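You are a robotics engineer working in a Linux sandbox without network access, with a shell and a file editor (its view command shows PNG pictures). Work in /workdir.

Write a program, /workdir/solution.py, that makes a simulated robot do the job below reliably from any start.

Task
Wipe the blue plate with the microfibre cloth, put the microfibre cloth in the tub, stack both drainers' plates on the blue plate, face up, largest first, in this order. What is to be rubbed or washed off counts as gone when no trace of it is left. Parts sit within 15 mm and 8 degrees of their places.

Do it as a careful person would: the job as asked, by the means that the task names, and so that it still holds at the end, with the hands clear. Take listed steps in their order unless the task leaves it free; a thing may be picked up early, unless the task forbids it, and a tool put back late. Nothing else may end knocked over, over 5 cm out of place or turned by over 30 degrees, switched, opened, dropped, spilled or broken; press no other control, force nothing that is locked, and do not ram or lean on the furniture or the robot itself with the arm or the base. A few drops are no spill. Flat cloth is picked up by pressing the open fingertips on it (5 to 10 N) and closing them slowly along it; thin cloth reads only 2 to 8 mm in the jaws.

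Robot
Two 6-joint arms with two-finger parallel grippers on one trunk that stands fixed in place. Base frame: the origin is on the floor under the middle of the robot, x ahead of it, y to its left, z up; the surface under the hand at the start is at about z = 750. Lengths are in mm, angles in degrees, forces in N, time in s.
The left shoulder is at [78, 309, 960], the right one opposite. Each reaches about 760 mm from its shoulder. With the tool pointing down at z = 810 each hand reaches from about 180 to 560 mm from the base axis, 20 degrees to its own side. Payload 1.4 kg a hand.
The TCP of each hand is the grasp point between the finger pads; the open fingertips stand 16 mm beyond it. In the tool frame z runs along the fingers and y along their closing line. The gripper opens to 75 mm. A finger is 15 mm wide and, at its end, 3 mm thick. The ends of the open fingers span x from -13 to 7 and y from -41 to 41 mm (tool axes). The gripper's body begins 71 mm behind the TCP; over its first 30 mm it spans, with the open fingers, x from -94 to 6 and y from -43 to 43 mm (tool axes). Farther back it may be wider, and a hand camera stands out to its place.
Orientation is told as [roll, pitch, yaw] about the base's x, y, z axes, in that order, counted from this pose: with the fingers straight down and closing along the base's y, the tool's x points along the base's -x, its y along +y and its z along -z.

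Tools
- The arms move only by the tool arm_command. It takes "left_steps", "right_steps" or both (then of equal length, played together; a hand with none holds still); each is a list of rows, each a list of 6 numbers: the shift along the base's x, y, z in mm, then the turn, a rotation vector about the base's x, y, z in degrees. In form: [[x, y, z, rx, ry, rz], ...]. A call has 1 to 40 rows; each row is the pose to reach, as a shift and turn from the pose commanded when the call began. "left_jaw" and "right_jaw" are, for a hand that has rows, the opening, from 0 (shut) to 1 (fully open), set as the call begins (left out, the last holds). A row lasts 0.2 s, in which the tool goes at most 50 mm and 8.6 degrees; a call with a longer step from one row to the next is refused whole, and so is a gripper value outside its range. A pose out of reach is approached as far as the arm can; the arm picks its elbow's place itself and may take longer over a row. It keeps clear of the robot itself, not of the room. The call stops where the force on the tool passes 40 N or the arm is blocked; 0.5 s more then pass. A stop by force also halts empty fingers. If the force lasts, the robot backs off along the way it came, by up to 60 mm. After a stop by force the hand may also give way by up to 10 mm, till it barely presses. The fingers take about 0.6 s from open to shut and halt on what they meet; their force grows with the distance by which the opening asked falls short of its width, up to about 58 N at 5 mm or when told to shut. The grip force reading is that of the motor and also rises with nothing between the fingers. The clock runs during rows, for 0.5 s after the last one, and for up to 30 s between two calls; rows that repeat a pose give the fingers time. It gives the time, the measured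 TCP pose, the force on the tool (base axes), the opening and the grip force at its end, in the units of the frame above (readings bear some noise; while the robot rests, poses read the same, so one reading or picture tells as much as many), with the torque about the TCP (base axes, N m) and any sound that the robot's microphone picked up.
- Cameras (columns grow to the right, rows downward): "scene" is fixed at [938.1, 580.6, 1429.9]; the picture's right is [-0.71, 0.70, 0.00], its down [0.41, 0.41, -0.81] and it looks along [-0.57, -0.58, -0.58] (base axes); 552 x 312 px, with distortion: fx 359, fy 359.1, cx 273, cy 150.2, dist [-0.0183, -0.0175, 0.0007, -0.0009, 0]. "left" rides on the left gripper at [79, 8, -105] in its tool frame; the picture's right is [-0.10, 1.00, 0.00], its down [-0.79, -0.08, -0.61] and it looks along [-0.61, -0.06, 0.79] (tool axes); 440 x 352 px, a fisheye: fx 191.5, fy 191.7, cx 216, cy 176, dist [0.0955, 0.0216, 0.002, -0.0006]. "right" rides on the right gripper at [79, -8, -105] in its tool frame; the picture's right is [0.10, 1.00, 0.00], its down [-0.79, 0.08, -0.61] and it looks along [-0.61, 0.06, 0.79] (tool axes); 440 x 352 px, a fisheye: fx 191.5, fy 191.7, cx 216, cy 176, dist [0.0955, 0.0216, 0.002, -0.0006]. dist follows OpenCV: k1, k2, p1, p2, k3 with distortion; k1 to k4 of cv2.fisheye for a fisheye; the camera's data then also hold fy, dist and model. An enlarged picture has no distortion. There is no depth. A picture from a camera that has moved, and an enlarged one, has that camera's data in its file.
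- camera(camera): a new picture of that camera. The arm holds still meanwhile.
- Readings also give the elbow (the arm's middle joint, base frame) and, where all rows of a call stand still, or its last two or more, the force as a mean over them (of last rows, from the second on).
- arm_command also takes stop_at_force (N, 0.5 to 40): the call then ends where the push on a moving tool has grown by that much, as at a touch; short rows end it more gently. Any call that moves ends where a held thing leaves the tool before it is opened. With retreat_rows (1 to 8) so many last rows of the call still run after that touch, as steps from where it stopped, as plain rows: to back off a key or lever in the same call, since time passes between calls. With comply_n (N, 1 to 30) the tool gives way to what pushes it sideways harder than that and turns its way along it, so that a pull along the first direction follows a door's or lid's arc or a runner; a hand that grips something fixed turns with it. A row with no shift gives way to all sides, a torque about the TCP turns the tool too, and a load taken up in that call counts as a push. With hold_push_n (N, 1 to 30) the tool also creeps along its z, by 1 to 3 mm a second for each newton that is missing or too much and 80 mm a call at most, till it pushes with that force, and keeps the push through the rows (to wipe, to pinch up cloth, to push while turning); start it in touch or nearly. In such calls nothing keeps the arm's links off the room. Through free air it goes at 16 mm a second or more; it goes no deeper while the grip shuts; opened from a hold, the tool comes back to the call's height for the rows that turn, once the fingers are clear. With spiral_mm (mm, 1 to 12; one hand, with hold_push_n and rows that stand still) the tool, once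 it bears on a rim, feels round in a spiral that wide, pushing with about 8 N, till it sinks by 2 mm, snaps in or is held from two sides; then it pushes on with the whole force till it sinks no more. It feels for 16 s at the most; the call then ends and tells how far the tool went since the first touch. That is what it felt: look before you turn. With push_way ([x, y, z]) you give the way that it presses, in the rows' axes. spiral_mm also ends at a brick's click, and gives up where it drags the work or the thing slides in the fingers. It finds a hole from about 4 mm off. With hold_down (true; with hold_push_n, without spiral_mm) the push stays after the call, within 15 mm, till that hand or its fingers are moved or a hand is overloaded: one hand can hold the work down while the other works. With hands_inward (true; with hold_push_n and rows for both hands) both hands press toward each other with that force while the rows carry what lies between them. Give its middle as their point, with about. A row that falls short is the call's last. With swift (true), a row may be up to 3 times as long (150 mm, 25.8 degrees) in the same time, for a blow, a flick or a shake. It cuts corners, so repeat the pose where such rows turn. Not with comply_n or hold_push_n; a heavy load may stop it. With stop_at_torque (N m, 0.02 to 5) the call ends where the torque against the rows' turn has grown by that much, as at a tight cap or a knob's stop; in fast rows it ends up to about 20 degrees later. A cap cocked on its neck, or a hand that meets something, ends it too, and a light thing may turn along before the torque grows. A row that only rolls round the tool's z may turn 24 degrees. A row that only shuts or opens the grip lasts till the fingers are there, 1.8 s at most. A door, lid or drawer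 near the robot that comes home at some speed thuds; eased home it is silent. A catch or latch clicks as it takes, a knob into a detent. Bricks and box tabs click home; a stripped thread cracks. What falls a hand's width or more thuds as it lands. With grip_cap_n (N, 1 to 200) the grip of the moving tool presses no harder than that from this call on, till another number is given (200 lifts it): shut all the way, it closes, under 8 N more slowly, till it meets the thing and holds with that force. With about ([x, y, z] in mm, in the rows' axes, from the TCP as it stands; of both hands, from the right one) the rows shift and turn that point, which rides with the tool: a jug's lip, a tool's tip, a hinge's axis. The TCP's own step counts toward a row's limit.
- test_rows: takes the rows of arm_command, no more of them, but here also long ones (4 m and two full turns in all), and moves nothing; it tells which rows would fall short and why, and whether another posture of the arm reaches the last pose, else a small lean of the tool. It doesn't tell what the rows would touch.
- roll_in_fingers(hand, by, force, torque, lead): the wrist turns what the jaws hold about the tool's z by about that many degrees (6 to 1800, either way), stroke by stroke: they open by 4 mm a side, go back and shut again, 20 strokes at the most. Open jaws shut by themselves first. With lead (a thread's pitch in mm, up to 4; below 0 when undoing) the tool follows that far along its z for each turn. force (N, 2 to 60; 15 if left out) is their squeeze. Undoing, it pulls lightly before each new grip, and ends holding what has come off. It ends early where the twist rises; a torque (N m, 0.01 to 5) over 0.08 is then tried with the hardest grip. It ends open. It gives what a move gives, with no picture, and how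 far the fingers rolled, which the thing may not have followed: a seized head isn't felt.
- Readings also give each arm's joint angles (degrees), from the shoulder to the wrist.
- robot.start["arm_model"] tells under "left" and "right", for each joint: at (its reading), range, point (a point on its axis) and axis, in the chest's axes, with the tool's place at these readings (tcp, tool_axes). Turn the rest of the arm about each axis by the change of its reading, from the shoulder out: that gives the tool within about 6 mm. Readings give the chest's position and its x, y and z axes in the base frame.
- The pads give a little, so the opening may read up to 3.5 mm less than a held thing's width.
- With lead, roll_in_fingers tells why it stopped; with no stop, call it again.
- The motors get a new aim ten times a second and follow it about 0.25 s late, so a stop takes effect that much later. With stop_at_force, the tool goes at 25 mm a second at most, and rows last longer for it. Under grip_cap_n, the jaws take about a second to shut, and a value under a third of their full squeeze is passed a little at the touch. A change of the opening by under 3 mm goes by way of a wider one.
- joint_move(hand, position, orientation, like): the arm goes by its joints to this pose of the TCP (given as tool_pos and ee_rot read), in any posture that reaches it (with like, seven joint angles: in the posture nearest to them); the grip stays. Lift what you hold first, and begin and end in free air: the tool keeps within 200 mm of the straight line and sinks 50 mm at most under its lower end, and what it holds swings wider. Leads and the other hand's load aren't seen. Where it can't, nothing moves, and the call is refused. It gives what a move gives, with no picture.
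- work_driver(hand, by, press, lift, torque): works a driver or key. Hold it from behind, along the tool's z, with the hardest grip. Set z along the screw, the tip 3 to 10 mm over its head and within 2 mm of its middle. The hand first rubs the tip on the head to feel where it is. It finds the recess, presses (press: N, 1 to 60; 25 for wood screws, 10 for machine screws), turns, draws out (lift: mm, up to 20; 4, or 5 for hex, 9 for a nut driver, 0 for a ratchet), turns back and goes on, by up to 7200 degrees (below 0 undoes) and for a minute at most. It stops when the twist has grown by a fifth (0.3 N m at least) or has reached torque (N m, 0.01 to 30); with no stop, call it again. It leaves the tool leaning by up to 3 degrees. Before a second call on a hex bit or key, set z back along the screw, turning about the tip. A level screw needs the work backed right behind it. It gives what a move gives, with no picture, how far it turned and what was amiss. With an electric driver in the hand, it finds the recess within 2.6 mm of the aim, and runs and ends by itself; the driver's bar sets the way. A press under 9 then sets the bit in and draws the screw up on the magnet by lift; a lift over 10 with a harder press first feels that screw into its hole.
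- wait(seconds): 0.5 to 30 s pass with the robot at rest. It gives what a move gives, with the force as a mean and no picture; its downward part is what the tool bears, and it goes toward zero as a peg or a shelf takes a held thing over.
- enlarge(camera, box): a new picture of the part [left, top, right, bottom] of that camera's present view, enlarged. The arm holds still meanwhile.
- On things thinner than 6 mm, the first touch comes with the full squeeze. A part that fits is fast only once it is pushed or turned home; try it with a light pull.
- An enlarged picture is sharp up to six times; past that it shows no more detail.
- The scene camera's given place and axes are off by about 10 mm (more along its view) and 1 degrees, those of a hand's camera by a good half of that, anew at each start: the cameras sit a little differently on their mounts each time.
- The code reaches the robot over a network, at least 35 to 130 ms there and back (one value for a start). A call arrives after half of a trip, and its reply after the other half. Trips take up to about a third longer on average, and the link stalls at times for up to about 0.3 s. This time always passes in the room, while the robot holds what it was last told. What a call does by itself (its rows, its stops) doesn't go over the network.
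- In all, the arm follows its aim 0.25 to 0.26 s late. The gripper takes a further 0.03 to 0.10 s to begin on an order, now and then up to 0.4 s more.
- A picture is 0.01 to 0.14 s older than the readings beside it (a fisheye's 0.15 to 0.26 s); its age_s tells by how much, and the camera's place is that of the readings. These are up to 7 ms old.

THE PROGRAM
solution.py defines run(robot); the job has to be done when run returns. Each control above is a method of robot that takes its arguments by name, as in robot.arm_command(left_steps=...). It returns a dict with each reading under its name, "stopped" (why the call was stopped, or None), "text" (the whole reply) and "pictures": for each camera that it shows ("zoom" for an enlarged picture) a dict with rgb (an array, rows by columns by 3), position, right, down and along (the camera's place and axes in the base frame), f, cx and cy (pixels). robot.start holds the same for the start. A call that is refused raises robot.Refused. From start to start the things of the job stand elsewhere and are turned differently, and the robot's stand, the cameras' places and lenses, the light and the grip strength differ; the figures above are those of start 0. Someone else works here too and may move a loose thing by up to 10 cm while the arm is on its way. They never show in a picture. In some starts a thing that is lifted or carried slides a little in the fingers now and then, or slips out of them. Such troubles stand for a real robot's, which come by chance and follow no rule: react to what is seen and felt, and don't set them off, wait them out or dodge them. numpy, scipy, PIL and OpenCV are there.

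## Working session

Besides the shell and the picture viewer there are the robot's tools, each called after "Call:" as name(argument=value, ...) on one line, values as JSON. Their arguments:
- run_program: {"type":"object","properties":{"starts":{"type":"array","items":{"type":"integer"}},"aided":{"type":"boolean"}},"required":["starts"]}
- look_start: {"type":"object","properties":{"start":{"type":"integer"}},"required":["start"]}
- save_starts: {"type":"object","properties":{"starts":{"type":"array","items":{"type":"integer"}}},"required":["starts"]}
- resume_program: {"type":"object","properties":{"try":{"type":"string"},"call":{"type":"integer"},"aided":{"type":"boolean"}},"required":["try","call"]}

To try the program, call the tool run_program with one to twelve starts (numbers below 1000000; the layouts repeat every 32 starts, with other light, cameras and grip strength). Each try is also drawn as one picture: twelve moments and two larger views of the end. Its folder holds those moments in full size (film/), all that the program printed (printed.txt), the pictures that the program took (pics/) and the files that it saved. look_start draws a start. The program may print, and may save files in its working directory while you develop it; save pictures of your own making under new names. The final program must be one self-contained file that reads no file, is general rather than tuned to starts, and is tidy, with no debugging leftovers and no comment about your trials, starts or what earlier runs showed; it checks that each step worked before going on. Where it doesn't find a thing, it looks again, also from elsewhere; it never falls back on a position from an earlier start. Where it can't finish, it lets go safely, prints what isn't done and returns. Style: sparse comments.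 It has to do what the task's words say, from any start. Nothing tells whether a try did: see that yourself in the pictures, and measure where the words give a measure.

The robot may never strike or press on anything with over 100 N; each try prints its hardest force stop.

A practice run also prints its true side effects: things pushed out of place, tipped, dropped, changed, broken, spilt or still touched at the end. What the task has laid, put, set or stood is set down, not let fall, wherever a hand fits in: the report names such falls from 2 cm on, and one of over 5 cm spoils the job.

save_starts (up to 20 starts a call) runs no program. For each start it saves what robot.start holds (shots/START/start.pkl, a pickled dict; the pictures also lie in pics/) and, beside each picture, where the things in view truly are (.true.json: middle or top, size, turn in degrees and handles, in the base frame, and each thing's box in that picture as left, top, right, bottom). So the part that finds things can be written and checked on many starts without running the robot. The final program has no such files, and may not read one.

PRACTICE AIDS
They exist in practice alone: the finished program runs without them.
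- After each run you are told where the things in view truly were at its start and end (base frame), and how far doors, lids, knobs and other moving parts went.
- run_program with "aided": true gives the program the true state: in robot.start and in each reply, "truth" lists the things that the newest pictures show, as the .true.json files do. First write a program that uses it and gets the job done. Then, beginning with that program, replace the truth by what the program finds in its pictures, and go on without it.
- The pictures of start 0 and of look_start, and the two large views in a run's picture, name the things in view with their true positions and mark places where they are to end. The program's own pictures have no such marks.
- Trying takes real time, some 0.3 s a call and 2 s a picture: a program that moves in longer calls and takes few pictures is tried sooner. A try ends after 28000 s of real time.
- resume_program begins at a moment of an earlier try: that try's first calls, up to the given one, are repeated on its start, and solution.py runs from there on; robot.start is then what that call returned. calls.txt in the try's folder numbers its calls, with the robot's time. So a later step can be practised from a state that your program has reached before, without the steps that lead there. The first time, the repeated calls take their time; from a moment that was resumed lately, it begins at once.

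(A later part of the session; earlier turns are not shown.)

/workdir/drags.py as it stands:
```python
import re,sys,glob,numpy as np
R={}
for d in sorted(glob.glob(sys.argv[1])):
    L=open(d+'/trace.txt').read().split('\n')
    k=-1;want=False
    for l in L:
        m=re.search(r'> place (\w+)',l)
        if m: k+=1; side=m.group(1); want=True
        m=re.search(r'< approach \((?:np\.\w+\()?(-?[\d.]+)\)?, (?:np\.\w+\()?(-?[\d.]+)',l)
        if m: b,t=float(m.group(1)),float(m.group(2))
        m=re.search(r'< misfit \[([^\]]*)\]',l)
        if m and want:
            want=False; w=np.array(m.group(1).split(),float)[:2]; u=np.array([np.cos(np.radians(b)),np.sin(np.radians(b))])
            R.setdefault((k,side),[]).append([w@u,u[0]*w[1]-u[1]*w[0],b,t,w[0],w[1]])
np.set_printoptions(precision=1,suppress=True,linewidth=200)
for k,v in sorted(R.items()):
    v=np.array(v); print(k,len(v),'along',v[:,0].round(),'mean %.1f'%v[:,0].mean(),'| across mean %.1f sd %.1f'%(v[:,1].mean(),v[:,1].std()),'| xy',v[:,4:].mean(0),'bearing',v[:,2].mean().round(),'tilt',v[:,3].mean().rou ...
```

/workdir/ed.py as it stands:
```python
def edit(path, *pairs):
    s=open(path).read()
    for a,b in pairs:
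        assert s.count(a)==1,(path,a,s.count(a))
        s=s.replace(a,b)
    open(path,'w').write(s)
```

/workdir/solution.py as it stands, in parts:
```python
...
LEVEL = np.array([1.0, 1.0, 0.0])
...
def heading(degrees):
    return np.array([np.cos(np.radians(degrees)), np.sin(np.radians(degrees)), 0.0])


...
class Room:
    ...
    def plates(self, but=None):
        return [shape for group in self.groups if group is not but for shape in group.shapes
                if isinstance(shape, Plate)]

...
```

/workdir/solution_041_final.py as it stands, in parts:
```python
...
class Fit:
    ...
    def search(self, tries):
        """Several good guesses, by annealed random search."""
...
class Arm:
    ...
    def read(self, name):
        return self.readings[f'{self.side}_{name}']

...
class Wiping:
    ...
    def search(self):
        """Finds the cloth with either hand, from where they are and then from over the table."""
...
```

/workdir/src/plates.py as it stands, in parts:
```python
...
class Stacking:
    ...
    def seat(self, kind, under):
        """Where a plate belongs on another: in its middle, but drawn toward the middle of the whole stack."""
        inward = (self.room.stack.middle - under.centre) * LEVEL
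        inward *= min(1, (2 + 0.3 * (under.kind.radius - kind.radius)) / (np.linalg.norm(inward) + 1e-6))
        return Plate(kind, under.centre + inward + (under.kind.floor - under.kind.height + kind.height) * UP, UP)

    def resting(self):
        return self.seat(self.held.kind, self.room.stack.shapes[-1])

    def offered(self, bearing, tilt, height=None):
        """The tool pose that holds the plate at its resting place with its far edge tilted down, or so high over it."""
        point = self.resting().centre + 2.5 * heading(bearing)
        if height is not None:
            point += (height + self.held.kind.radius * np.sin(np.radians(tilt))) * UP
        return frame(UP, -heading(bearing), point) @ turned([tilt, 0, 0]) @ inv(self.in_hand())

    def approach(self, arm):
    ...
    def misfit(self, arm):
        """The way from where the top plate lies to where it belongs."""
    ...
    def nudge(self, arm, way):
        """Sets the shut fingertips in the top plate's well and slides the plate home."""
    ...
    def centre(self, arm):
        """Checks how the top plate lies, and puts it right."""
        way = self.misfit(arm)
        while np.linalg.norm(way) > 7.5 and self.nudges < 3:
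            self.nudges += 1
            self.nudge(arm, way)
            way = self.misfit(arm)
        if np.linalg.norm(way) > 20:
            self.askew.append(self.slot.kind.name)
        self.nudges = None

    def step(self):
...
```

Call:
run_program(starts=[10,44,3,21,53,60,14,31], aided=true)

```text
start 10: the program ran to its end; ended at 387 s after 259 calls; force stops 0; side effects: none; picture: runs/041_start10/film.png
truly, at the start (base frame, mm): microfibre cloth middle [627.0, -271.0, 767.0], its own corners [[518.0, -238.0, 756.0], [626.0, -274.0, 753.0], [676.0, -313.0, 753.0], [629.0, -275.0, 791.0]], 31% lying open; blue plate middle [490.0, -40.0, 765.0], turned -90.0 degrees; cloth tub top [635.0, 200.0, 754.0], turned -90.0 degrees; enamel plate middle [421.0, 361.0, 848.0], turned -76.0 degrees; enamel plate middle [449.0, -444.0, 848.0], turned 115.0 degrees; snack plate middle [411.0, 310.0, 833.0], turned -76.0 degrees; snack plate middle [403.0, 267.0, 833.0], turned -76.0 degrees; snack plate middle [449.0, -392.0, 833.0], turned 115.0 degrees; cake plate middle [394.0, 216.0, 819.0], turned -76.0 degrees; cake plate middle [449.0, -341.0, 819.0], turned 115.0 degrees; sambal dish middle [385.0, 167.0, 803.0], turned -76.0 degrees; sambal dish middle [449.0, -291.0, 803.0], turned 115.0 degrees; checked towel middle [394.0, -648.0, 777.0], its own corners [[384.0, -630.0, 751.0], [414.0, -743.0, 773.0], [366.0, -654.0, 800.0], [413.0, -518.0, 751.0]], 17% lying open; plate drainer middle [402.0, 259.0, 828.0], turned -101.0 degrees; plate drainer middle [449.0, -340.0, 828.0], turned 90.0 degrees
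truly, at the end (base frame, mm): microfibre cloth middle [629.0, 225.0, 777.0], its own corners [[649.0, 183.0, 758.0], [640.0, 225.0, 773.0], [700.0, 196.0, 760.0], [632.0, 188.0, 757.0]], 23% lying open; blue plate middle [490.0, -40.0, 765.0], turned -90.0 degrees; cloth tub top [635.0, 200.0, 754.0], turned -90.0 degrees; enamel plate middle [491.0, -45.0, 772.0], turned -51.0 degrees; enamel plate middle [493.0, -42.0, 778.0], turned 56.0 degrees; snack plate middle [479.0, -39.0, 790.0], turned -47.0 degrees; snack plate middle [482.0, -41.0, 796.0], turned -47.0 degrees; snack plate middle [489.0, -44.0, 782.0], turned 55.0 degrees; cake plate middle [482.0, -42.0, 800.0], turned -43.0 degrees; cake plate middle [481.0, -44.0, 806.0], turned 50.0 degrees; sambal dish middle [485.0, -40.0, 818.0], turned -39.0 degrees; sambal dish middle [486.0, -38.0, 812.0], turned 53.0 degrees; plate drainer middle [403.0, 263.0, 828.0], turned -100.0 degrees; plate drainer middle [449.0, -343.0, 828.0], turned 90.0 degrees
Done.

start 44: the program ran to its end; ended at 382 s after 254 calls; force stops 0; side effects: none; picture: runs/041_start44/film.png
truly, at the start (base frame, mm): microfibre cloth middle [577.0, -221.0, 767.0], its own corners [[468.0, -188.0, 756.0], [576.0, -224.0, 753.0], [626.0, -263.0, 753.0], [579.0, -225.0, 791.0]], 31% lying open; blue plate middle [440.0, 10.0, 765.0], turned -90.0 degrees; cloth tub top [585.0, 250.0, 754.0], turned -90.0 degrees; enamel plate middle [388.0, 419.0, 848.0], turned -63.0 degrees; enamel plate middle [358.0, -397.0, 848.0], turned 108.0 degrees; snack plate middle [390.0, 368.0, 833.0], turned -63.0 degrees; snack plate middle [392.0, 324.0, 833.0], turned -63.0 degrees; snack plate middle [364.0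, -346.0, 833.0], turned 108.0 degrees; cake plate middle [394.0, 272.0, 819.0], turned -63.0 degrees; cake plate middle [370.0, -295.0, 819.0], turned 108.0 degrees; sambal dish middle [397.0, 222.0, 803.0], turned -63.0 degrees; sambal dish middle [376.0, -245.0, 803.0], turned 108.0 degrees; plate drainer middle [370.0, -294.0, 828.0], turned 83.0 degrees; plate drainer middle [392.0, 316.0, 828.0], turned -88.0 degrees; tub middle [585.0, 250.0, 772.0], turned -90.0 degrees
truly, at the end (base frame, mm): microfibre cloth middle [587.0, 256.0, 778.0], its own corners [[524.0, 175.0, 757.0], [573.0, 250.0, 797.0], [625.0, 255.0, 765.0], [522.0, 298.0, 787.0]], 30% lying open; blue plate middle [440.0, 10.0, 765.0], turned -90.0 degrees; enamel plate middle [439.0, 7.0, 772.0], turned -45.0 degrees; enamel plate middle [438.0, 10.0, 778.0], turned 55.0 degrees; snack plate middle [431.0, 10.0, 789.0], turned -42.0 degrees; snack plate middle [429.0, 9.0, 795.0], turned -43.0 degrees; snack plate middle [434.0, 7.0, 782.0], turned 55.0 degrees; cake plate middle [432.0, 8.0, 799.0], turned -37.0 degrees; cake plate middle [425.0, 6.0, 806.0], turned 50.0 degrees; sambal dish middle [428.0, 7.0, 818.0], turned -36.0 degrees; sambal dish middle [426.0, 10.0, 812.0], turned 51.0 degrees; plate drainer middle [373.0, -296.0, 828.0], turned 81.0 degrees; plate drainer middle [392.0, 321.0, 828.0], turned -87.0 degrees; tub middle [585.0, 250.0, 772.0], turned -90.0 degrees; checked towel middle [344.0, -598.0, 777.0], its own corners [[334.0, -580.0, 751.0], [364.0, -693.0, 773.0], [316.0, -604.0, 800.0], [363.0, -468.0, 751.0]], 17% lying open
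Done.

start 3: the program ran to its end; ended at 401 s after 256 calls; force stops 0; side effects: none; picture: runs/041_start3/film.png
truly, at the start (base frame, mm): microfibre cloth middle [627.0, -271.0, 768.0], its own corners [[519.0, -240.0, 763.0], [626.0, -273.0, 753.0], [676.0, -312.0, 753.0], [629.0, -274.0, 791.0]], 31% lying open; blue plate middle [490.0, -40.0, 765.0], turned -90.0 degrees; cloth tub top [635.0, 200.0, 754.0], turned -90.0 degrees; enamel plate middle [418.0, 370.0, 848.0], turned -65.0 degrees; enamel plate middle [410.0, -445.0, 848.0], turned 103.0 degrees; snack plate middle [419.0, 318.0, 833.0], turned -65.0 degrees; snack plate middle [419.0, 274.0, 833.0], turned -65.0 degrees; snack plate middle [421.0, -394.0, 833.0], turned 103.0 degrees; cake plate middle [419.0, 222.0, 819.0], turned -65.0 degrees; cake plate middle [432.0, -344.0, 819.0], turned 103.0 degrees; sambal dish middle [419.0, 172.0, 803.0], turned -65.0 degrees; sambal dish middle [442.0, -295.0, 803.0], turned 103.0 degrees; checked towel middle [394.0, -648.0, 777.0], its own corners [[384.0, -630.0, 751.0], [414.0, -743.0, 773.0], [366.0, -654.0, 800.0], [414.0, -518.0, 751.0]], 17% lying open; plate drainer middle [419.0, 266.0, 828.0], turned -90.0 degrees; plate drainer middle [432.0, -343.0, 828.0], turned 78.0 degrees
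truly, at the end (base frame, mm): microfibre cloth middle [631.0, 213.0, 775.0], its own corners [[552.0, 155.0, 758.0], [616.0, 212.0, 793.0], [701.0, 163.0, 771.0], [565.0, 246.0, 786.0]], 30% lying open; blue plate middle [490.0, -40.0, 765.0], turned -90.0 degrees; cloth tub top [635.0, 200.0, 754.0], turned -90.0 degrees; enamel plate middle [493.0, -43.0, 772.0], turned -46.0 degrees; enamel plate middle [490.0, -44.0, 778.0], turned 61.0 degrees; snack plate middle [492.0, -39.0, 788.0], turned -46.0 degrees; snack plate middle [494.0, -42.0, 794.0], turned -47.0 degrees; snack plate middle [490.0, -39.0, 782.0], turned 58.0 degrees; cake plate middle [491.0, -41.0, 798.0], turned -43.0 degrees; cake plate middle [487.0, -43.0, 805.0], turned 51.0 degrees; sambal dish middle [491.0, -39.0, 817.0], turned -39.0 degrees; sambal dish middle [489.0, -39.0, 811.0], turned 53.0 degrees; plate drainer middle [420.0, 271.0, 828.0], turned -89.0 degrees; plate drainer middle [431.0, -346.0, 828.0], turned 78.0 degrees; tub middle [635.0, 200.0, 772.0], turned -90.0 degrees
Done.

start 21: the program ran to its end; ended at 412 s after 279 calls; force stops 0; side effects: none; picture: runs/041_start21/film.png
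truly, at the start (base frame, mm): microfibre cloth middle [627.0, -171.0, 767.0], its own corners [[518.0, -138.0, 756.0], [626.0, -174.0, 753.0], [676.0, -213.0, 753.0], [629.0, -175.0, 791.0]], 31% lying open; blue plate middle [490.0, 60.0, 765.0], turned -90.0 degrees; cloth tub top [635.0, 300.0, 754.0], turned -90.0 degrees; enamel plate middle [392.0, 461.0, 848.0], turned -55.0 degrees; enamel plate middle [394.0, -344.0, 848.0], turned 114.0 degrees; snack plate middle [401.0, 410.0, 833.0], turned -55.0 degrees; snack plate middle [409.0, 367.0, 833.0], turned -55.0 degrees; snack plate middle [395.0, -292.0, 833.0], turned 114.0 degrees; cake plate middle [417.0, 316.0, 819.0], turned -55.0 degrees; cake plate middle [395.0, -241.0, 819.0], turned 114.0 degrees; sambal dish middle [426.0, 267.0, 803.0], turned -55.0 degrees; sambal dish middle [396.0, -191.0, 803.0], turned 114.0 degrees; checked towel middle [394.0, -548.0, 777.0], its own corners [[384.0, -530.0, 751.0], [414.0, -643.0, 773.0], [366.0, -554.0, 800.0], [413.0, -418.0, 751.0]], 17% lying open; plate drainer middle [410.0, 359.0, 828.0], turned -80.0 degrees; plate drainer middle [395.0, -240.0, 828.0], turned 89.0 degrees
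truly, at the end (base frame, mm): microfibre cloth middle [649.0, 312.0, 775.0], its own corners [[551.0, 248.0, 757.0], [648.0, 308.0, 791.0], [662.0, 292.0, 757.0], [644.0, 312.0, 825.0]], 30% lying open; blue plate middle [489.0, 61.0, 765.0], turned -89.0 degrees; cloth tub top [635.0, 300.0, 754.0], turned -90.0 degrees; enamel plate middle [492.0, 60.0, 772.0], turned -35.0 degrees; enamel plate middle [494.0, 60.0, 778.0], turned 57.0 degrees; snack plate middle [490.0, 60.0, 788.0], turned -41.0 degrees; snack plate middle [490.0, 59.0, 794.0], turned -42.0 degrees; snack plate middle [490.0, 63.0, 782.0], turned 57.0 degrees; cake plate middle [488.0, 56.0, 798.0], turned -41.0 degrees; cake plate middle [489.0, 57.0, 805.0], turned 52.0 degrees; sambal dish middle [482.0, 64.0, 817.0], turned -34.0 degrees; sambal dish middle [480.0, 67.0, 811.0], turned 55.0 degrees; plate drainer middle [395.0, -242.0, 828.0], turned 89.0 degrees; plate drainer middle [411.0, 362.0, 828.0], turned -79.0 degrees; checked towel middle [394.0, -548.0, 777.0], its own corners [[384.0, -530.0, 751.0], [414.0, -643.0, 773.0], [366.0, -554.0, 800.0], [413.0, -418.0, 751.0]], 17% lying open; tub middle [635.0, 300.0, 772.0], turned -90.0 degrees
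Done.

start 53: the program ran to its end; ended at 395 s after 277 calls; force stops 0; side effects: none; picture: runs/041_start53/film.png
truly, at the start (base frame, mm): microfibre cloth middle [627.0, -171.0, 767.0], its own corners [[519.0, -138.0, 756.0], [626.0, -173.0, 753.0], [676.0, -213.0, 753.0], [629.0, -175.0, 791.0]], 31% lying open; blue plate middle [490.0, 60.0, 765.0], turned -90.0 degrees; cloth tub top [635.0, 300.0, 754.0], turned -90.0 degrees; enamel plate middle [392.0, 461.0, 848.0], turned -55.0 degrees; enamel plate middle [394.0, -344.0, 848.0], turned 114.0 degrees; snack plate middle [401.0, 410.0, 833.0], turned -55.0 degrees; snack plate middle [408.0, 367.0, 833.0], turned -55.0 degrees; snack plate middle [395.0, -292.0, 833.0], turned 114.0 degrees; cake plate middle [417.0, 316.0, 819.0], turned -55.0 degrees; cake plate middle [396.0, -241.0, 819.0], turned 114.0 degrees; sambal dish middle [426.0, 267.0, 803.0], turned -55.0 degrees; sambal dish middle [396.0, -191.0, 803.0], turned 114.0 degrees; checked towel middle [394.0, -548.0, 777.0], its own corners [[384.0, -530.0, 751.0], [414.0, -643.0, 773.0], [366.0, -554.0, 800.0], [414.0, -418.0, 751.0]], 17% lying open; plate drainer middle [410.0, 359.0, 828.0], turned -80.0 degrees; plate drainer middle [396.0, -240.0, 828.0], turned 89.0 degrees
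truly, at the end (base frame, mm): microfibre cloth middle [649.0, 321.0, 777.0], its own corners [[653.0, 276.0, 756.0], [644.0, 333.0, 761.0], [658.0, 296.0, 757.0], [650.0, 329.0, 824.0]], 27% lying open; blue plate middle [489.0, 62.0, 765.0], turned -88.0 degrees; cloth tub top [635.0, 300.0, 754.0], turned -90.0 degrees; enamel plate middle [491.0, 58.0, 772.0], turned -32.0 degrees; enamel plate middle [493.0, 58.0, 778.0], turned 59.0 degrees; snack plate middle [484.0, 63.0, 789.0], turned -44.0 degrees; snack plate middle [487.0, 61.0, 795.0], turned -43.0 degrees; snack plate middle [486.0, 62.0, 783.0], turned 58.0 degrees; cake plate middle [495.0, 61.0, 799.0], turned -34.0 degrees; cake plate middle [492.0, 60.0, 805.0], turned 53.0 degrees; sambal dish middle [486.0, 61.0, 817.0], turned -35.0 degrees; sambal dish middle [486.0, 65.0, 811.0], turned 56.0 degrees; plate drainer middle [395.0, -243.0, 828.0], turned 89.0 degrees; plate drainer middle [410.0, 363.0, 828.0], turned -80.0 degrees; checked towel middle [394.0, -548.0, 777.0], its own corners [[384.0, -530.0, 751.0], [414.0, -643.0, 773.0], [366.0, -554.0, 800.0], [414.0, -418.0, 751.0]], 17% lying open; tub middle [635.0, 300.0, 772.0], turned -90.0 degrees
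Done.

start 60: the program ran to its end; ended at 432 s after 295 calls; force stops 0; side effects: none; picture: runs/041_start60/film.png
truly, at the start (base frame, mm): microfibre cloth middle [627.0, -271.0, 767.0], its own corners [[518.0, -238.0, 756.0], [626.0, -274.0, 753.0], [676.0, -313.0, 753.0], [629.0, -275.0, 791.0]], 31% lying open; blue plate middle [490.0, -40.0, 765.0], turned -90.0 degrees; cloth tub top [635.0, 200.0, 754.0], turned -90.0 degrees; enamel plate middle [421.0, 364.0, 848.0], turned -62.0 degrees; enamel plate middle [483.0, -441.0, 848.0], turned 126.0 degrees; snack plate middle [424.0, 312.0, 833.0], turned -62.0 degrees; snack plate middle [426.0, 268.0, 833.0], turned -62.0 degrees; snack plate middle [473.0, -390.0, 833.0], turned 126.0 degrees; cake plate middle [429.0, 217.0, 819.0], turned -62.0 degrees; cake plate middle [464.0, -340.0, 819.0], turned 126.0 degrees; sambal dish middle [432.0, 167.0, 803.0], turned -62.0 degrees; sambal dish middle [454.0, -291.0, 803.0], turned 126.0 degrees; checked towel middle [394.0, -648.0, 777.0], its own corners [[384.0, -630.0, 751.0], [414.0, -743.0, 773.0], [366.0, -654.0, 800.0], [413.0, -518.0, 751.0]], 17% lying open; plate drainer middle [427.0, 260.0, 828.0], turned -87.0 degrees; plate drainer middle [464.0, -339.0, 828.0], turned 101.0 degrees
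truly, at the end (base frame, mm): microfibre cloth middle [612.0, 207.0, 777.0], its own corners [[684.0, 160.0, 757.0], [598.0, 223.0, 770.0], [706.0, 238.0, 763.0], [591.0, 227.0, 822.0]], 26% lying open; blue plate middle [490.0, -40.0, 765.0], turned -90.0 degrees; cloth tub top [635.0, 200.0, 754.0], turned -90.0 degrees; enamel plate middle [490.0, -41.0, 772.0], turned -38.0 degrees; enamel plate middle [492.0, -39.0, 778.0], turned 57.0 degrees; snack plate middle [488.0, -43.0, 788.0], turned -43.0 degrees; snack plate middle [486.0, -40.0, 794.0], turned -44.0 degrees; snack plate middle [488.0, -42.0, 782.0], turned 57.0 degrees; cake plate middle [482.0, -39.0, 798.0], turned -42.0 degrees; cake plate middle [478.0, -42.0, 805.0], turned 54.0 degrees; sambal dish middle [483.0, -39.0, 817.0], turned -37.0 degrees; sambal dish middle [481.0, -38.0, 811.0], turned 54.0 degrees; plate drainer middle [426.0, 264.0, 828.0], turned -86.0 degrees; plate drainer middle [467.0, -342.0, 828.0], turned 100.0 degrees; tub middle [635.0, 200.0, 772.0], turned -90.0 degrees
Done.

start 14: the program ran to its end; ended at 402 s after 257 calls; force stops 0; side effects: none; picture: runs/041_start14/film.png
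truly, at the start (base frame, mm): microfibre cloth middle [627.0, -171.0, 767.0], its own corners [[518.0, -138.0, 756.0], [626.0, -174.0, 753.0], [676.0, -213.0, 753.0], [629.0, -175.0, 791.0]], 31% lying open; blue plate middle [490.0, 60.0, 765.0], turned -90.0 degrees; cloth tub top [635.0, 300.0, 754.0], turned -90.0 degrees; enamel plate middle [440.0, 463.0, 848.0], turned -65.0 degrees; enamel plate middle [400.0, -342.0, 848.0], turned 108.0 degrees; snack plate middle [440.0, 411.0, 833.0], turned -65.0 degrees; snack plate middle [440.0, 367.0, 833.0], turned -65.0 degrees; snack plate middle [406.0, -291.0, 833.0], turned 108.0 degrees; cake plate middle [440.0, 316.0, 819.0], turned -65.0 degrees; cake plate middle [412.0, -240.0, 819.0], turned 108.0 degrees; sambal dish middle [440.0, 266.0, 803.0], turned -65.0 degrees; sambal dish middle [418.0, -190.0, 803.0], turned 108.0 degrees; plate drainer middle [440.0, 359.0, 828.0], turned -90.0 degrees; checked towel middle [394.0, -548.0, 777.0], its own corners [[384.0, -530.0, 751.0], [414.0, -643.0, 773.0], [366.0, -554.0, 800.0], [413.0, -418.0, 751.0]], 17% lying open; plate drainer middle [412.0, -240.0, 828.0], turned 83.0 degrees; tub middle [635.0, 300.0, 772.0], turned -90.0 degrees
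truly, at the end (base frame, mm): microfibre cloth middle [642.0, 319.0, 776.0], its own corners [[619.0, 215.0, 757.0], [624.0, 323.0, 789.0], [668.0, 321.0, 757.0], [577.0, 340.0, 808.0]], 32% lying open; blue plate middle [490.0, 60.0, 765.0], turned -89.0 degrees; cloth tub top [635.0, 300.0, 754.0], turned -90.0 degrees; enamel plate middle [487.0, 59.0, 772.0], turned -42.0 degrees; enamel plate middle [489.0, 61.0, 778.0], turned 53.0 degrees; snack plate middle [483.0, 60.0, 789.0], turned -44.0 degrees; snack plate middle [485.0, 58.0, 795.0], turned -44.0 degrees; snack plate middle [488.0, 56.0, 782.0], turned 54.0 degrees; cake plate middle [486.0, 59.0, 799.0], turned -38.0 degrees; cake plate middle [489.0, 60.0, 805.0], turned 49.0 degrees; sambal dish middle [490.0, 60.0, 817.0], turned -33.0 degrees; sambal dish middle [489.0, 61.0, 812.0], turned 54.0 degrees; plate drainer middle [412.0, -242.0, 828.0], turned 83.0 degrees; plate drainer middle [440.0, 363.0, 828.0], turned -90.0 degrees; checked towel middle [394.0, -548.0, 777.0], its own corners [[384.0, -530.0, 751.0], [414.0, -643.0, 773.0], [366.0, -554.0, 800.0], [413.0, -418.0, 751.0]], 17% lying open; tub middle [635.0, 300.0, 772.0], turned -90.0 degrees
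Done.

start 31: the program ran to its end; ended at 370 s after 254 calls; force stops 0; side effects: none; picture: runs/041_start31/film.png
truly, at the start (base frame, mm): microfibre cloth middle [577.0, -221.0, 767.0], its own corners [[468.0, -188.0, 756.0], [576.0, -224.0, 753.0], [626.0, -263.0, 753.0], [579.0, -225.0, 791.0]], 31% lying open; blue plate middle [440.0, 10.0, 765.0], turned -90.0 degrees; cloth tub top [585.0, 250.0, 754.0], turned -90.0 degrees; enamel plate middle [375.0, 416.0, 848.0], turned -65.0 degrees; enamel plate middle [402.0, -392.0, 848.0], turned 119.0 degrees; snack plate middle [375.0, 365.0, 833.0], turned -65.0 degrees; snack plate middle [375.0, 321.0, 833.0], turned -65.0 degrees; snack plate middle [398.0, -341.0, 833.0], turned 119.0 degrees; cake plate middle [375.0, 269.0, 819.0], turned -65.0 degrees; cake plate middle [394.0, -289.0, 819.0], turned 119.0 degrees; sambal dish middle [376.0, 219.0, 803.0], turned -65.0 degrees; sambal dish middle [390.0, -240.0, 803.0], turned 119.0 degrees; checked towel middle [344.0, -598.0, 777.0], its own corners [[334.0, -580.0, 751.0], [364.0, -693.0, 773.0], [316.0, -604.0, 800.0], [363.0, -468.0, 751.0]], 17% lying open; plate drainer middle [375.0, 313.0, 828.0], turned -90.0 degrees; plate drainer middle [394.0, -289.0, 828.0], turned 95.0 degrees; tub middle [585.0, 250.0, 772.0], turned -90.0 degrees
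truly, at the end (base frame, mm): microfibre cloth middle [586.0, 259.0, 773.0], its own corners [[575.0, 164.0, 761.0], [608.0, 266.0, 769.0], [649.0, 218.0, 772.0], [586.0, 254.0, 804.0]], 31% lying open; blue plate middle [440.0, 10.0, 765.0], turned -90.0 degrees; cloth tub top [585.0, 250.0, 754.0], turned -90.0 degrees; enamel plate middle [443.0, 5.0, 772.0], turned -44.0 degrees; enamel plate middle [444.0, 5.0, 778.0], turned 57.0 degrees; snack plate middle [440.0, 11.0, 789.0], turned -42.0 degrees; snack plate middle [442.0, 8.0, 795.0], turned -42.0 degrees; snack plate middle [446.0, 11.0, 783.0], turned 58.0 degrees; cake plate middle [443.0, 7.0, 799.0], turned -39.0 degrees; cake plate middle [445.0, 9.0, 806.0], turned 55.0 degrees; sambal dish middle [444.0, 10.0, 818.0], turned -35.0 degrees; sambal dish middle [443.0, 12.0, 812.0], turned 55.0 degrees; plate drainer middle [377.0, 316.0, 828.0], turned -89.0 degrees; plate drainer middle [396.0, -293.0, 828.0], turned 93.0 degrees; tub middle [585.0, 250.0, 772.0], turned -90.0 degrees; checked towel middle [344.0, -598.0, 777.0], its own corners [[334.0, -580.0, 751.0], [364.0, -693.0, 773.0], [316.0, -604.0, 800.0], [363.0, -468.0, 751.0]], 17% lying open
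Done.
```

```bash
cd /workdir; cat > piles.py <<'E'
import re,sys,glob,numpy as np
np.set_printoptions(precision=1,suppress=True,linewidth=200)
for d in sorted(glob.glob(f'runs/{sys.argv[1]}*')):
    T=open(d+'/trace.txt').read(); print(d[5:], 'nudges',T.count('> nudge'))
    prev=[];k=0
    mis=[np.array(m.split(),float)[:2] for m in re.findall(r'PILE[^\n]*\n[^\n]*> misfit[^\n]*\n(?:[^\n]*fit#[^\n]*\n)+[^\n]*< misfit \[([^\]]*)\]',T)]
    sides=re.findall(r'> place (\w)',T)
    for l in T.split('\n'):
        if 'PILE' not in l: continue
        p=[(n,np.array([int(x),int(y)])) for n,x,y in re.findall(r'(\w+)\((-?\d+),(-?\d+),',l)]
        if len(p)>len(prev):
            moved=p[-2][1]-prev[-1][1] if prev else np.zeros(2)
            print('  ',p[-1][0],sides[len(p)-1],'at',p[-1][1],'under moved',moved,'misfit',mis[len(p)-1] if len(mis)>=len(p) else '') if len(sys.argv)>2 and (np.abs(moved).max()>=3 or np.abs(p[-1][1]).max()>=8) else None
        elif len(p) and len(p)==len(prev) and np.abs(p[-1][1]-prev[-1][1]).max()>1 and len(sys.argv)>2: print('     nudged to',p[-1][1],'under',p[-2][1] if len(p)>1 else '')
        if p: prev=p
    P=np.array([q for n,q in prev]); print('   max off axis %.1f  max off under %.1f'%(np.hypot(*P.T).max(),np.hypot(*np.diff(np.vstack([[0,0],P]),axis=0).T).max()))
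E
python3 piles.py 041 v
```

```text
041_start10 nudges 0
   sna l at [-12   3] under moved [0 0] misfit [ 6.4 -3.1]
   sna l at [-9  0] under moved [ 0 -1] misfit [2.4 1.6]
   cak l at [-8 -2] under moved [ 0 -1] misfit [0.7 1.9]
   cak r at [-9 -4] under moved [0 0] misfit [2.1 1.2]
   sam l at [-5  0] under moved [-3  2] misfit [ 2.4 -0.7]
   max off axis 11.0  max off under 11.2
041_start14 nudges 0
   sna l at [-8  0] under moved [0 0] misfit [ 6.8 -2.4]
   max off axis 7.0  max off under 6.4
041_start21 nudges 1
   sna l at [-9  5] under moved [ 0 -1] misfit [ 7.6 -3.8]
     nudged to [-1  1] under [1 2]
   sam l at [-7  3] under moved [-7  4] misfit [ 5.  -2.3]
   max off axis 10.8  max off under 13.5
041_start3 nudges 0
   ena r at [-8 -7] under moved [0 0] misfit [6.5 3.2]
   sna r at [0 1] under moved [8 3] misfit [3.8 0.2]
   sna l at [ 0 -1] under moved [ 3 -2] misfit [-0.2  3. ]
   cak l at [ 1 -1] under moved [ 4 -1] misfit [1.8 2. ]
   max off axis 4.5  max off under 5.0
041_start31 nudges 0
   max off axis 6.4  max off under 6.3
041_start44 nudges 0
   sna l at [-10   0] under moved [0 0] misfit [ 5.1 -2. ]
   sna l at [-13   0] under moved [0 0] misfit [3.4 0.1]
   cak l at [-8 -2] under moved [ 1 -1] misfit [2.  1.8]
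   cak r at [-15  -3] under moved [0 0] misfit [7.2 1.6]
   sam r at [-12  -1] under moved [0 0] misfit [ 2.8 -1.2]
   sam l at [-12  -3] under moved [-2  1] misfit [1.3 1.5]
   max off axis 15.5  max off under 7.3
041_start53 nudges 1
     nudged to [ 2 -4] under 
   sna l at [-9  4] under moved [ 2 -2] misfit [ 5.9 -2.3]
   cak l at [ 2 -4] under moved [ 4 -3] misfit [-3.5  3.3]
   cak r at [ 0 -1] under moved [4 4] misfit [-0.3 -0.7]
   max off axis 6.1  max off under 8.1
041_start60 nudges 3
   ena r at [-18 -14] under moved [0 0] misfit [15.1  8.4]
     nudged to [2 1] under [ 0 -1]
     nudged to [-3 -2] under [2 1]
   sna l at [-9  3] under moved [ 1 -1] misfit [ 6.5 -3. ]
   cak l at [-8  1] under moved [ 4 -3] misfit [ 6.8 -0.2]
   cak r at [-12  -2] under moved [0 0] misfit [5.5 2.5]
   max off axis 12.2  max off under 5.0
```

```bash
cd /workdir; python3 drags.py 'runs/041*'; sed -n '/> place right/,/PILE/p' runs/041_start60/trace.txt | head -24 | cut -c1-175
```

```text
(0, 'left') 8 along [-4.  1. -4. -5. -6. -1. -7. -1.] mean -3.5 | across mean 1.4 sd 1.4 | xy [-2.2  3. ] bearing -32.0 tilt 18.0
(1, 'right') 8 along [ 2.  3.  1.  7.  3.  1.  2. 17.] mean 4.5 | across mean -1.3 sd 1.2 | xy [4.5 1.5] bearing 35.0 tilt 18.0
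(2, 'right') 8 along [ 7.  6. -1.  3. -2.  6.  2.  9.] mean 3.8 | across mean -1.2 sd 1.5 | xy [3.8 1.2] bearing 35.0 tilt 10.0
(3, 'left') 8 along [7. 7. 8. 4. 5. 5. 6. 2.] mean 5.6 | across mean 1.5 sd 0.5 | xy [ 5.5 -2. ] bearing -35.0 tilt 10.0
(4, 'left') 8 along [ 1. -0. -2. -2. -3.  3. -2.  7.] mean 0.3 | across mean 1.5 sd 0.8 | xy [1.1 1.1] bearing -35.0 tilt 10.0
(5, 'left') 8 along [-1.  3. -3.  0. -1.  1. -5.  6.] mean 0.0 | across mean 2.6 sd 0.9 | xy [1.5 2.1] bearing -35.0 tilt 12.0
(6, 'right') 8 along [ 2. -4. -2.  6. -3.  7. -1.  6.] mean 1.4 | across mean 0.0 sd 1.4 | xy [1.1 0.9] bearing 35.0 tilt 12.0
(7, 'right') 8 along [-3.  1. -2.  2. -3.  2. -2. -1.] mean -0.8 | across mean -1.8 sd 0.9 | xy [ 0.4 -1.9] bearing 35.0 tilt 7.0
(8, 'left') 8 along [ 2.  2.  5.  1. -1.  0. -0.  3.] mean 1.5 | across mean 0.5 sd 0.9 | xy [ 1.5 -0.4] bearing -35.0 tilt 7.0
 154.4 c95  > place right
 154.4 c96    fit#36 place/sight_held 0.84 [0.9] x [-0.2 -0.1  0.1 -0.2 -0.   0.6] 
 154.4 c96    < sight_held centre [-1.8 31.6 91.7] slope 17.1 pivot -1.1 depth 24.0
 154.4 c96    < approach (35, np.float64(18.5))
 160.1 c97   r n24   [412. -90. 920.] lag [5. 2. 2.] op 2.7 F [ 4. -1. -3.] T:ename [ -1.  -7. 862.] tilt 23 
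 160.1 c98    fit#37 place/sight_held 0.85 [0.9] x [ 0.   0.  -0.1 -0.1  0.   0.2] 
 160.1 c98    < sight_held centre [-1.4 31.8 91.5] slope 17.1 pivot -0.8 depth 24.2
 160.1 c98   fit#38 place 0.88 [0.9 0.9] x [-0.3 -0.4  0.1 -1.1 -0.1  1.2 -0.5 -0.1 -0. ] 
 161.9 c99   r n3   [417. -87. 888.] lag [-1. -1. -8.] op 2.7 F [-4. -1.  1.] T:ename [  0.   2. 850.] tilt 17 
 161.9 c100   fit#39 place/sight_held 0.83 [0.9] x [ 0.  0.  0.  0. -0.  0.] 
 161.9 c100   < sight_held centre [-1.4 31.7 91.5] slope 17.1 pivot -0.8 depth 24.2
 161.9 c100  fit#40 place 0.90 [0.9 0.9] x [-0.3 -0.2 -0.3 -0.2 -0.3  0.2 -0.1 -0.1 -0. ] 
 163.7 c101  r n4   [415. -89. 857.] lag [ 0.  0. -1.] op 2.7 F [1. 0. 0.] T:ename [ -3.  -3. 817.] tilt 19 
 164.9 c102  r n3   [417. -88. 847.] lag [-1. -0. -2.] op 2.7 F [-1. -1.  4.] T:ename [ -1.  -1. 808.] tilt 18 
 164.9 c102  > release right 
 166.1 c103   r n3 jaw22  [417. -88. 854.] lag [-1. -0.  2.] op 21.8 F [ 1.  2. -4.] T:ename [ -2.  -3. 807.] tilt 17 
 169.0 c104   r n12   [ 396. -103.  820.] lag [-2. -2. -5.] op 21.8 F [ 3.  2. -3.] T:ename [-18. -15. 786.] tilt 9 
 170.4 c105   r n4   [ 388. -108.  886.] lag [1. 1. 1.] op 21.8 F [-3.  0. -3.] T:ename [-18. -14. 784.] tilt 6 
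 170.4 c105 PILE ena(0,-1,772|0) ena(-18,-14,784|6)
 213.4 c140 > place right
 213.4 c141   fit#50 place/sight_held 0.82 [0.9] x [-0.5  0.   0.2  0.1 -0.  -0.3] 
 213.4 c141   < sight_held centre [-0.  39.4 72.7] slope 27.0 pivot -0.0 depth 21.3
 213.4 c141   < approach (35, np.float64(10.0))
 218.1 c142  r n19   [427. -85. 896.] lag [-1.  5.  1.] op 2.9 F [-1.  0.  3.] T:snack [  6.   2. 862.] tilt 12 
```

```bash
cd /workdir; cat > stages.py <<'E'
import re,sys,glob,numpy as np
np.set_printoptions(precision=1,suppress=True,linewidth=200)
R={}
for d in sorted(glob.glob(f'runs/{sys.argv[1]}*')):
    L=open(d+'/trace.txt').read().split('\n'); k=-1; prev=[np.zeros(2)]
    xy=lambda l:np.array(re.search(r'T:\w+ +\[([^\]]*)\]',l)[1].split(),float)[:2]
    for i,l in enumerate(L):
        m=re.search(r'< approach \((?:np\.\w+\()?(-?[\d.]+)',l)
        if m: b=np.radians(float(m[1]))
        if 'PILE' in l:
            p=[np.array([int(x),int(y)]) for n,x,y in re.findall(r'(\w+)\((-?\d+),(-?\d+),',l)]
            if p: prev=p
        if '> release' in l:
            k+=1; M=np.array([[np.cos(b),np.sin(b)],[-np.sin(b),np.cos(b)]])
            try: s=[xy(L[i-1]),xy(L[i+1]),xy(L[i+3])]
            except Exception: continue
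            R.setdefault(k,[]).append(np.r_[M@prev[-1],M@s[0],M@(s[1]-s[0]),M@(s[2]-s[1])])
for k,v in R.items():
    v=np.array(v); print(k,'under',v[:,:2].mean(0),'offered',v[:,2].round(),v[:,2:4].mean(0),'open',v[:,4:6].mean(0),'slip',v[:,6].round(),v[:,6:].mean(0))
E
python3 stages.py 041; python3 stages.py 035
```

```text
0 under [0. 0.] offered [ 0. -2. -4. -2. -0. -4. -4. -1.] [-2.2 -2.1] open [-0.2  0.1] slip [ 3.  1.  7.  6.  6.  5. 12.  2.] [5.2 0.1]
1 under [-0.8 -2.9] offered [-6. -3. -1. -6. -3. -3. -5. -1.] [-3.3 -0.9] open [-1.7 -0. ] slip [ 10.   4.   6.  -4.   4.   3.   7. -19.] [ 1.3 -1.4]
2 under [-0.6 -2.2] offered [-8.  1.  0. -3.  2. -3. -0. -2.] [-1.7  0.9] open [-1.6 -0.4] slip [ 7. -3.  3.  5.  4. -3. -0. -3.] [ 1.4 -0. ]
3 under [-0.9 -1.3] offered [ 2.  3. -0.  2.  4. -3. -3.  0.] [ 0.6 -3.5] open [-2.2  0.6] slip [-9. -8. -8. -3. -5. -4. -3.  1.] [-5.   0.6]
4 under [-5.5 -2.2] offered [-5. -3. -1.  1.  3. -5. -5.  0.] [-2.  -5.2] open [-2.2  0.6] slip [-1.  0.  4.  3.  0. -3.  2. -6.] [-0.1  1.6]
5 under [-4.3 -3. ] offered [-3.  2. -1. -2.  3. -4.  3. -6.] [-1.1 -4.1] open [-1.7  0.5] slip [-1. -2.  4.  4.  1.  1.  2.  2.] [1.6 0.2]
6 under [-3.7 -0. ] offered [ -9.   1.  -7.   1.   2. -10.  -2.  -4.] [-3.5  1.7] open [-2.  -0.3] slip [ 2.  1.  7. -3.  2. -2.  4. -5.] [ 0.8 -0.9]
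7 under [-4.8  0.6] offered [-3.  2. -0.  1.  1. -9. -2. -4.] [-1.7  2.4] open [-1.7 -0.2] slip [ 5.  0.  1.  0.  4.  0.  3. -1.] [ 1.7 -0.2]
8 under [-2.4 -0.9] offered [ 1.  3. -2. -2.  7. -7. -4. -2.] [-0.7 -2. ] open [-1.4  0.1] slip [-3. -2. -4.  2. -2.  0.  2. -1.] [-0.9 -0. ]
0 under [0. 0.] offered [ 6. -4. -4. -5.] [-1.8 -1.7] open [-0.  -0.9] slip [3. 1. 7. 3.] [3.6 1.5]
1 under [0. 0.] offered [-5. -0.  0. -6.] [-2.7 -1.2] open [-0.8 -0.7] slip [ 8. -1.  3.  6.] [3.9 0.3]
2 under [0. 0.] offered [ 6. -0. -2. -1.] [ 0.8 -0.2] open [-1.4 -0.2] slip [ 2. -2.  1.  1.] [ 0.6 -0.4]
3 under [0. 0.] offered [ 9. -0.  3.  0.] [ 2.8 -2.3] open [-1.8 -0. ] slip [ 0. -6.  1. -6.] [-2.6  0.6]
4 under [0. 0.] offered [ 8. -5.  7. -6.] [ 1.  -3.6] open [-2.3  0.2] slip [-1.  1. -1.  0.] [-0.1  0.2]
5 under [0. 0.] offered [ 8. -6. -0. -4.] [-0.8 -4.5] open [-1.1 -0.2] slip [-3.  2.  1.  4.] [0.9 0. ]
6 under [0. 0.] offered [-1. -8. -1. -6.] [-4.   2.2] open [-1.7 -0.3] slip [ 2. -2. -0.  1.] [-0.1  0.3]
7 under [0. 0.] offered [ 0. -3. -1. -5.] [-2.4  1.4] open [-1.1  0.2] slip [ 4. -2.  0.  2.] [ 0.9 -1.3]
8 under [0. 0.] offered [17. 10. 14. 10.] [12.6 -2.8] open [-2.8  0.1] slip [-19. -23. -21. -16.] [-19.7  -1.6]
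```

```bash
cd /workdir; cat > /tmp/e.py <<'E'
from ed import edit
edit('src/plates.py',
("""        \"\"\"The tool pose that holds the plate at its resting place with its far edge tilted down, or so high over it.\"\"\"
        point = self.resting().centre + 2.5 * heading(bearing)
""","""        \"\"\"The tool pose that holds the plate at its resting place with its far edge tilted down, or so high over it.

        It is held a little farther out, as it comes back with the finger, except in the blue plate's wide well.
        \"\"\"
        point = self.resting().centre + 4.5 * (len(self.room.stack.shapes) > 1) * heading(bearing)
"""),
("(2 + 0.3 * (under.kind.radius - kind.radius))","(4 + 0.3 * (under.kind.radius - kind.radius))"),
("""        \"\"\"Checks how the top plate lies, and puts it right.\"\"\"
        way = self.misfit(arm)
        while np.linalg.norm(way) > 7.5 and self.nudges < 3:
            self.nudges += 1
            self.nudge(arm, way)
            way = self.misfit(arm)
        if np.linalg.norm(way) > 20:
            self.askew.append(self.slot.kind.name)
        self.nudges = None
""","""        \"\"\"Checks how the top plate lies, on the one below and to the middle of the stack, and puts it right.\"\"\"
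        stack = self.room.stack
        while True:
            way = self.misfit(arm)
            amiss, astray = np.linalg.norm([way, (stack.shapes[-1].centre - stack.middle) * LEVEL], axis=1)
            if amiss < (7.5 if astray < 9.5 else 4) or self.nudges == 3:
                break
            self.nudges += 1
            self.nudge(arm, way)
        if max(amiss, astray) > 15:
            self.askew.append(self.slot.kind.name)
        self.nudges = None
"""))
E
python3 -c "import sys; sys.path.insert(0,'/workdir'); exec(open('/tmp/e.py').read())"; ./build.sh final; awk 'length>120{print FILENAME": "FNR}' solution.py; ./build.sh ""
```

```text
1404 ../solution.py
1516 ../solution.py
```

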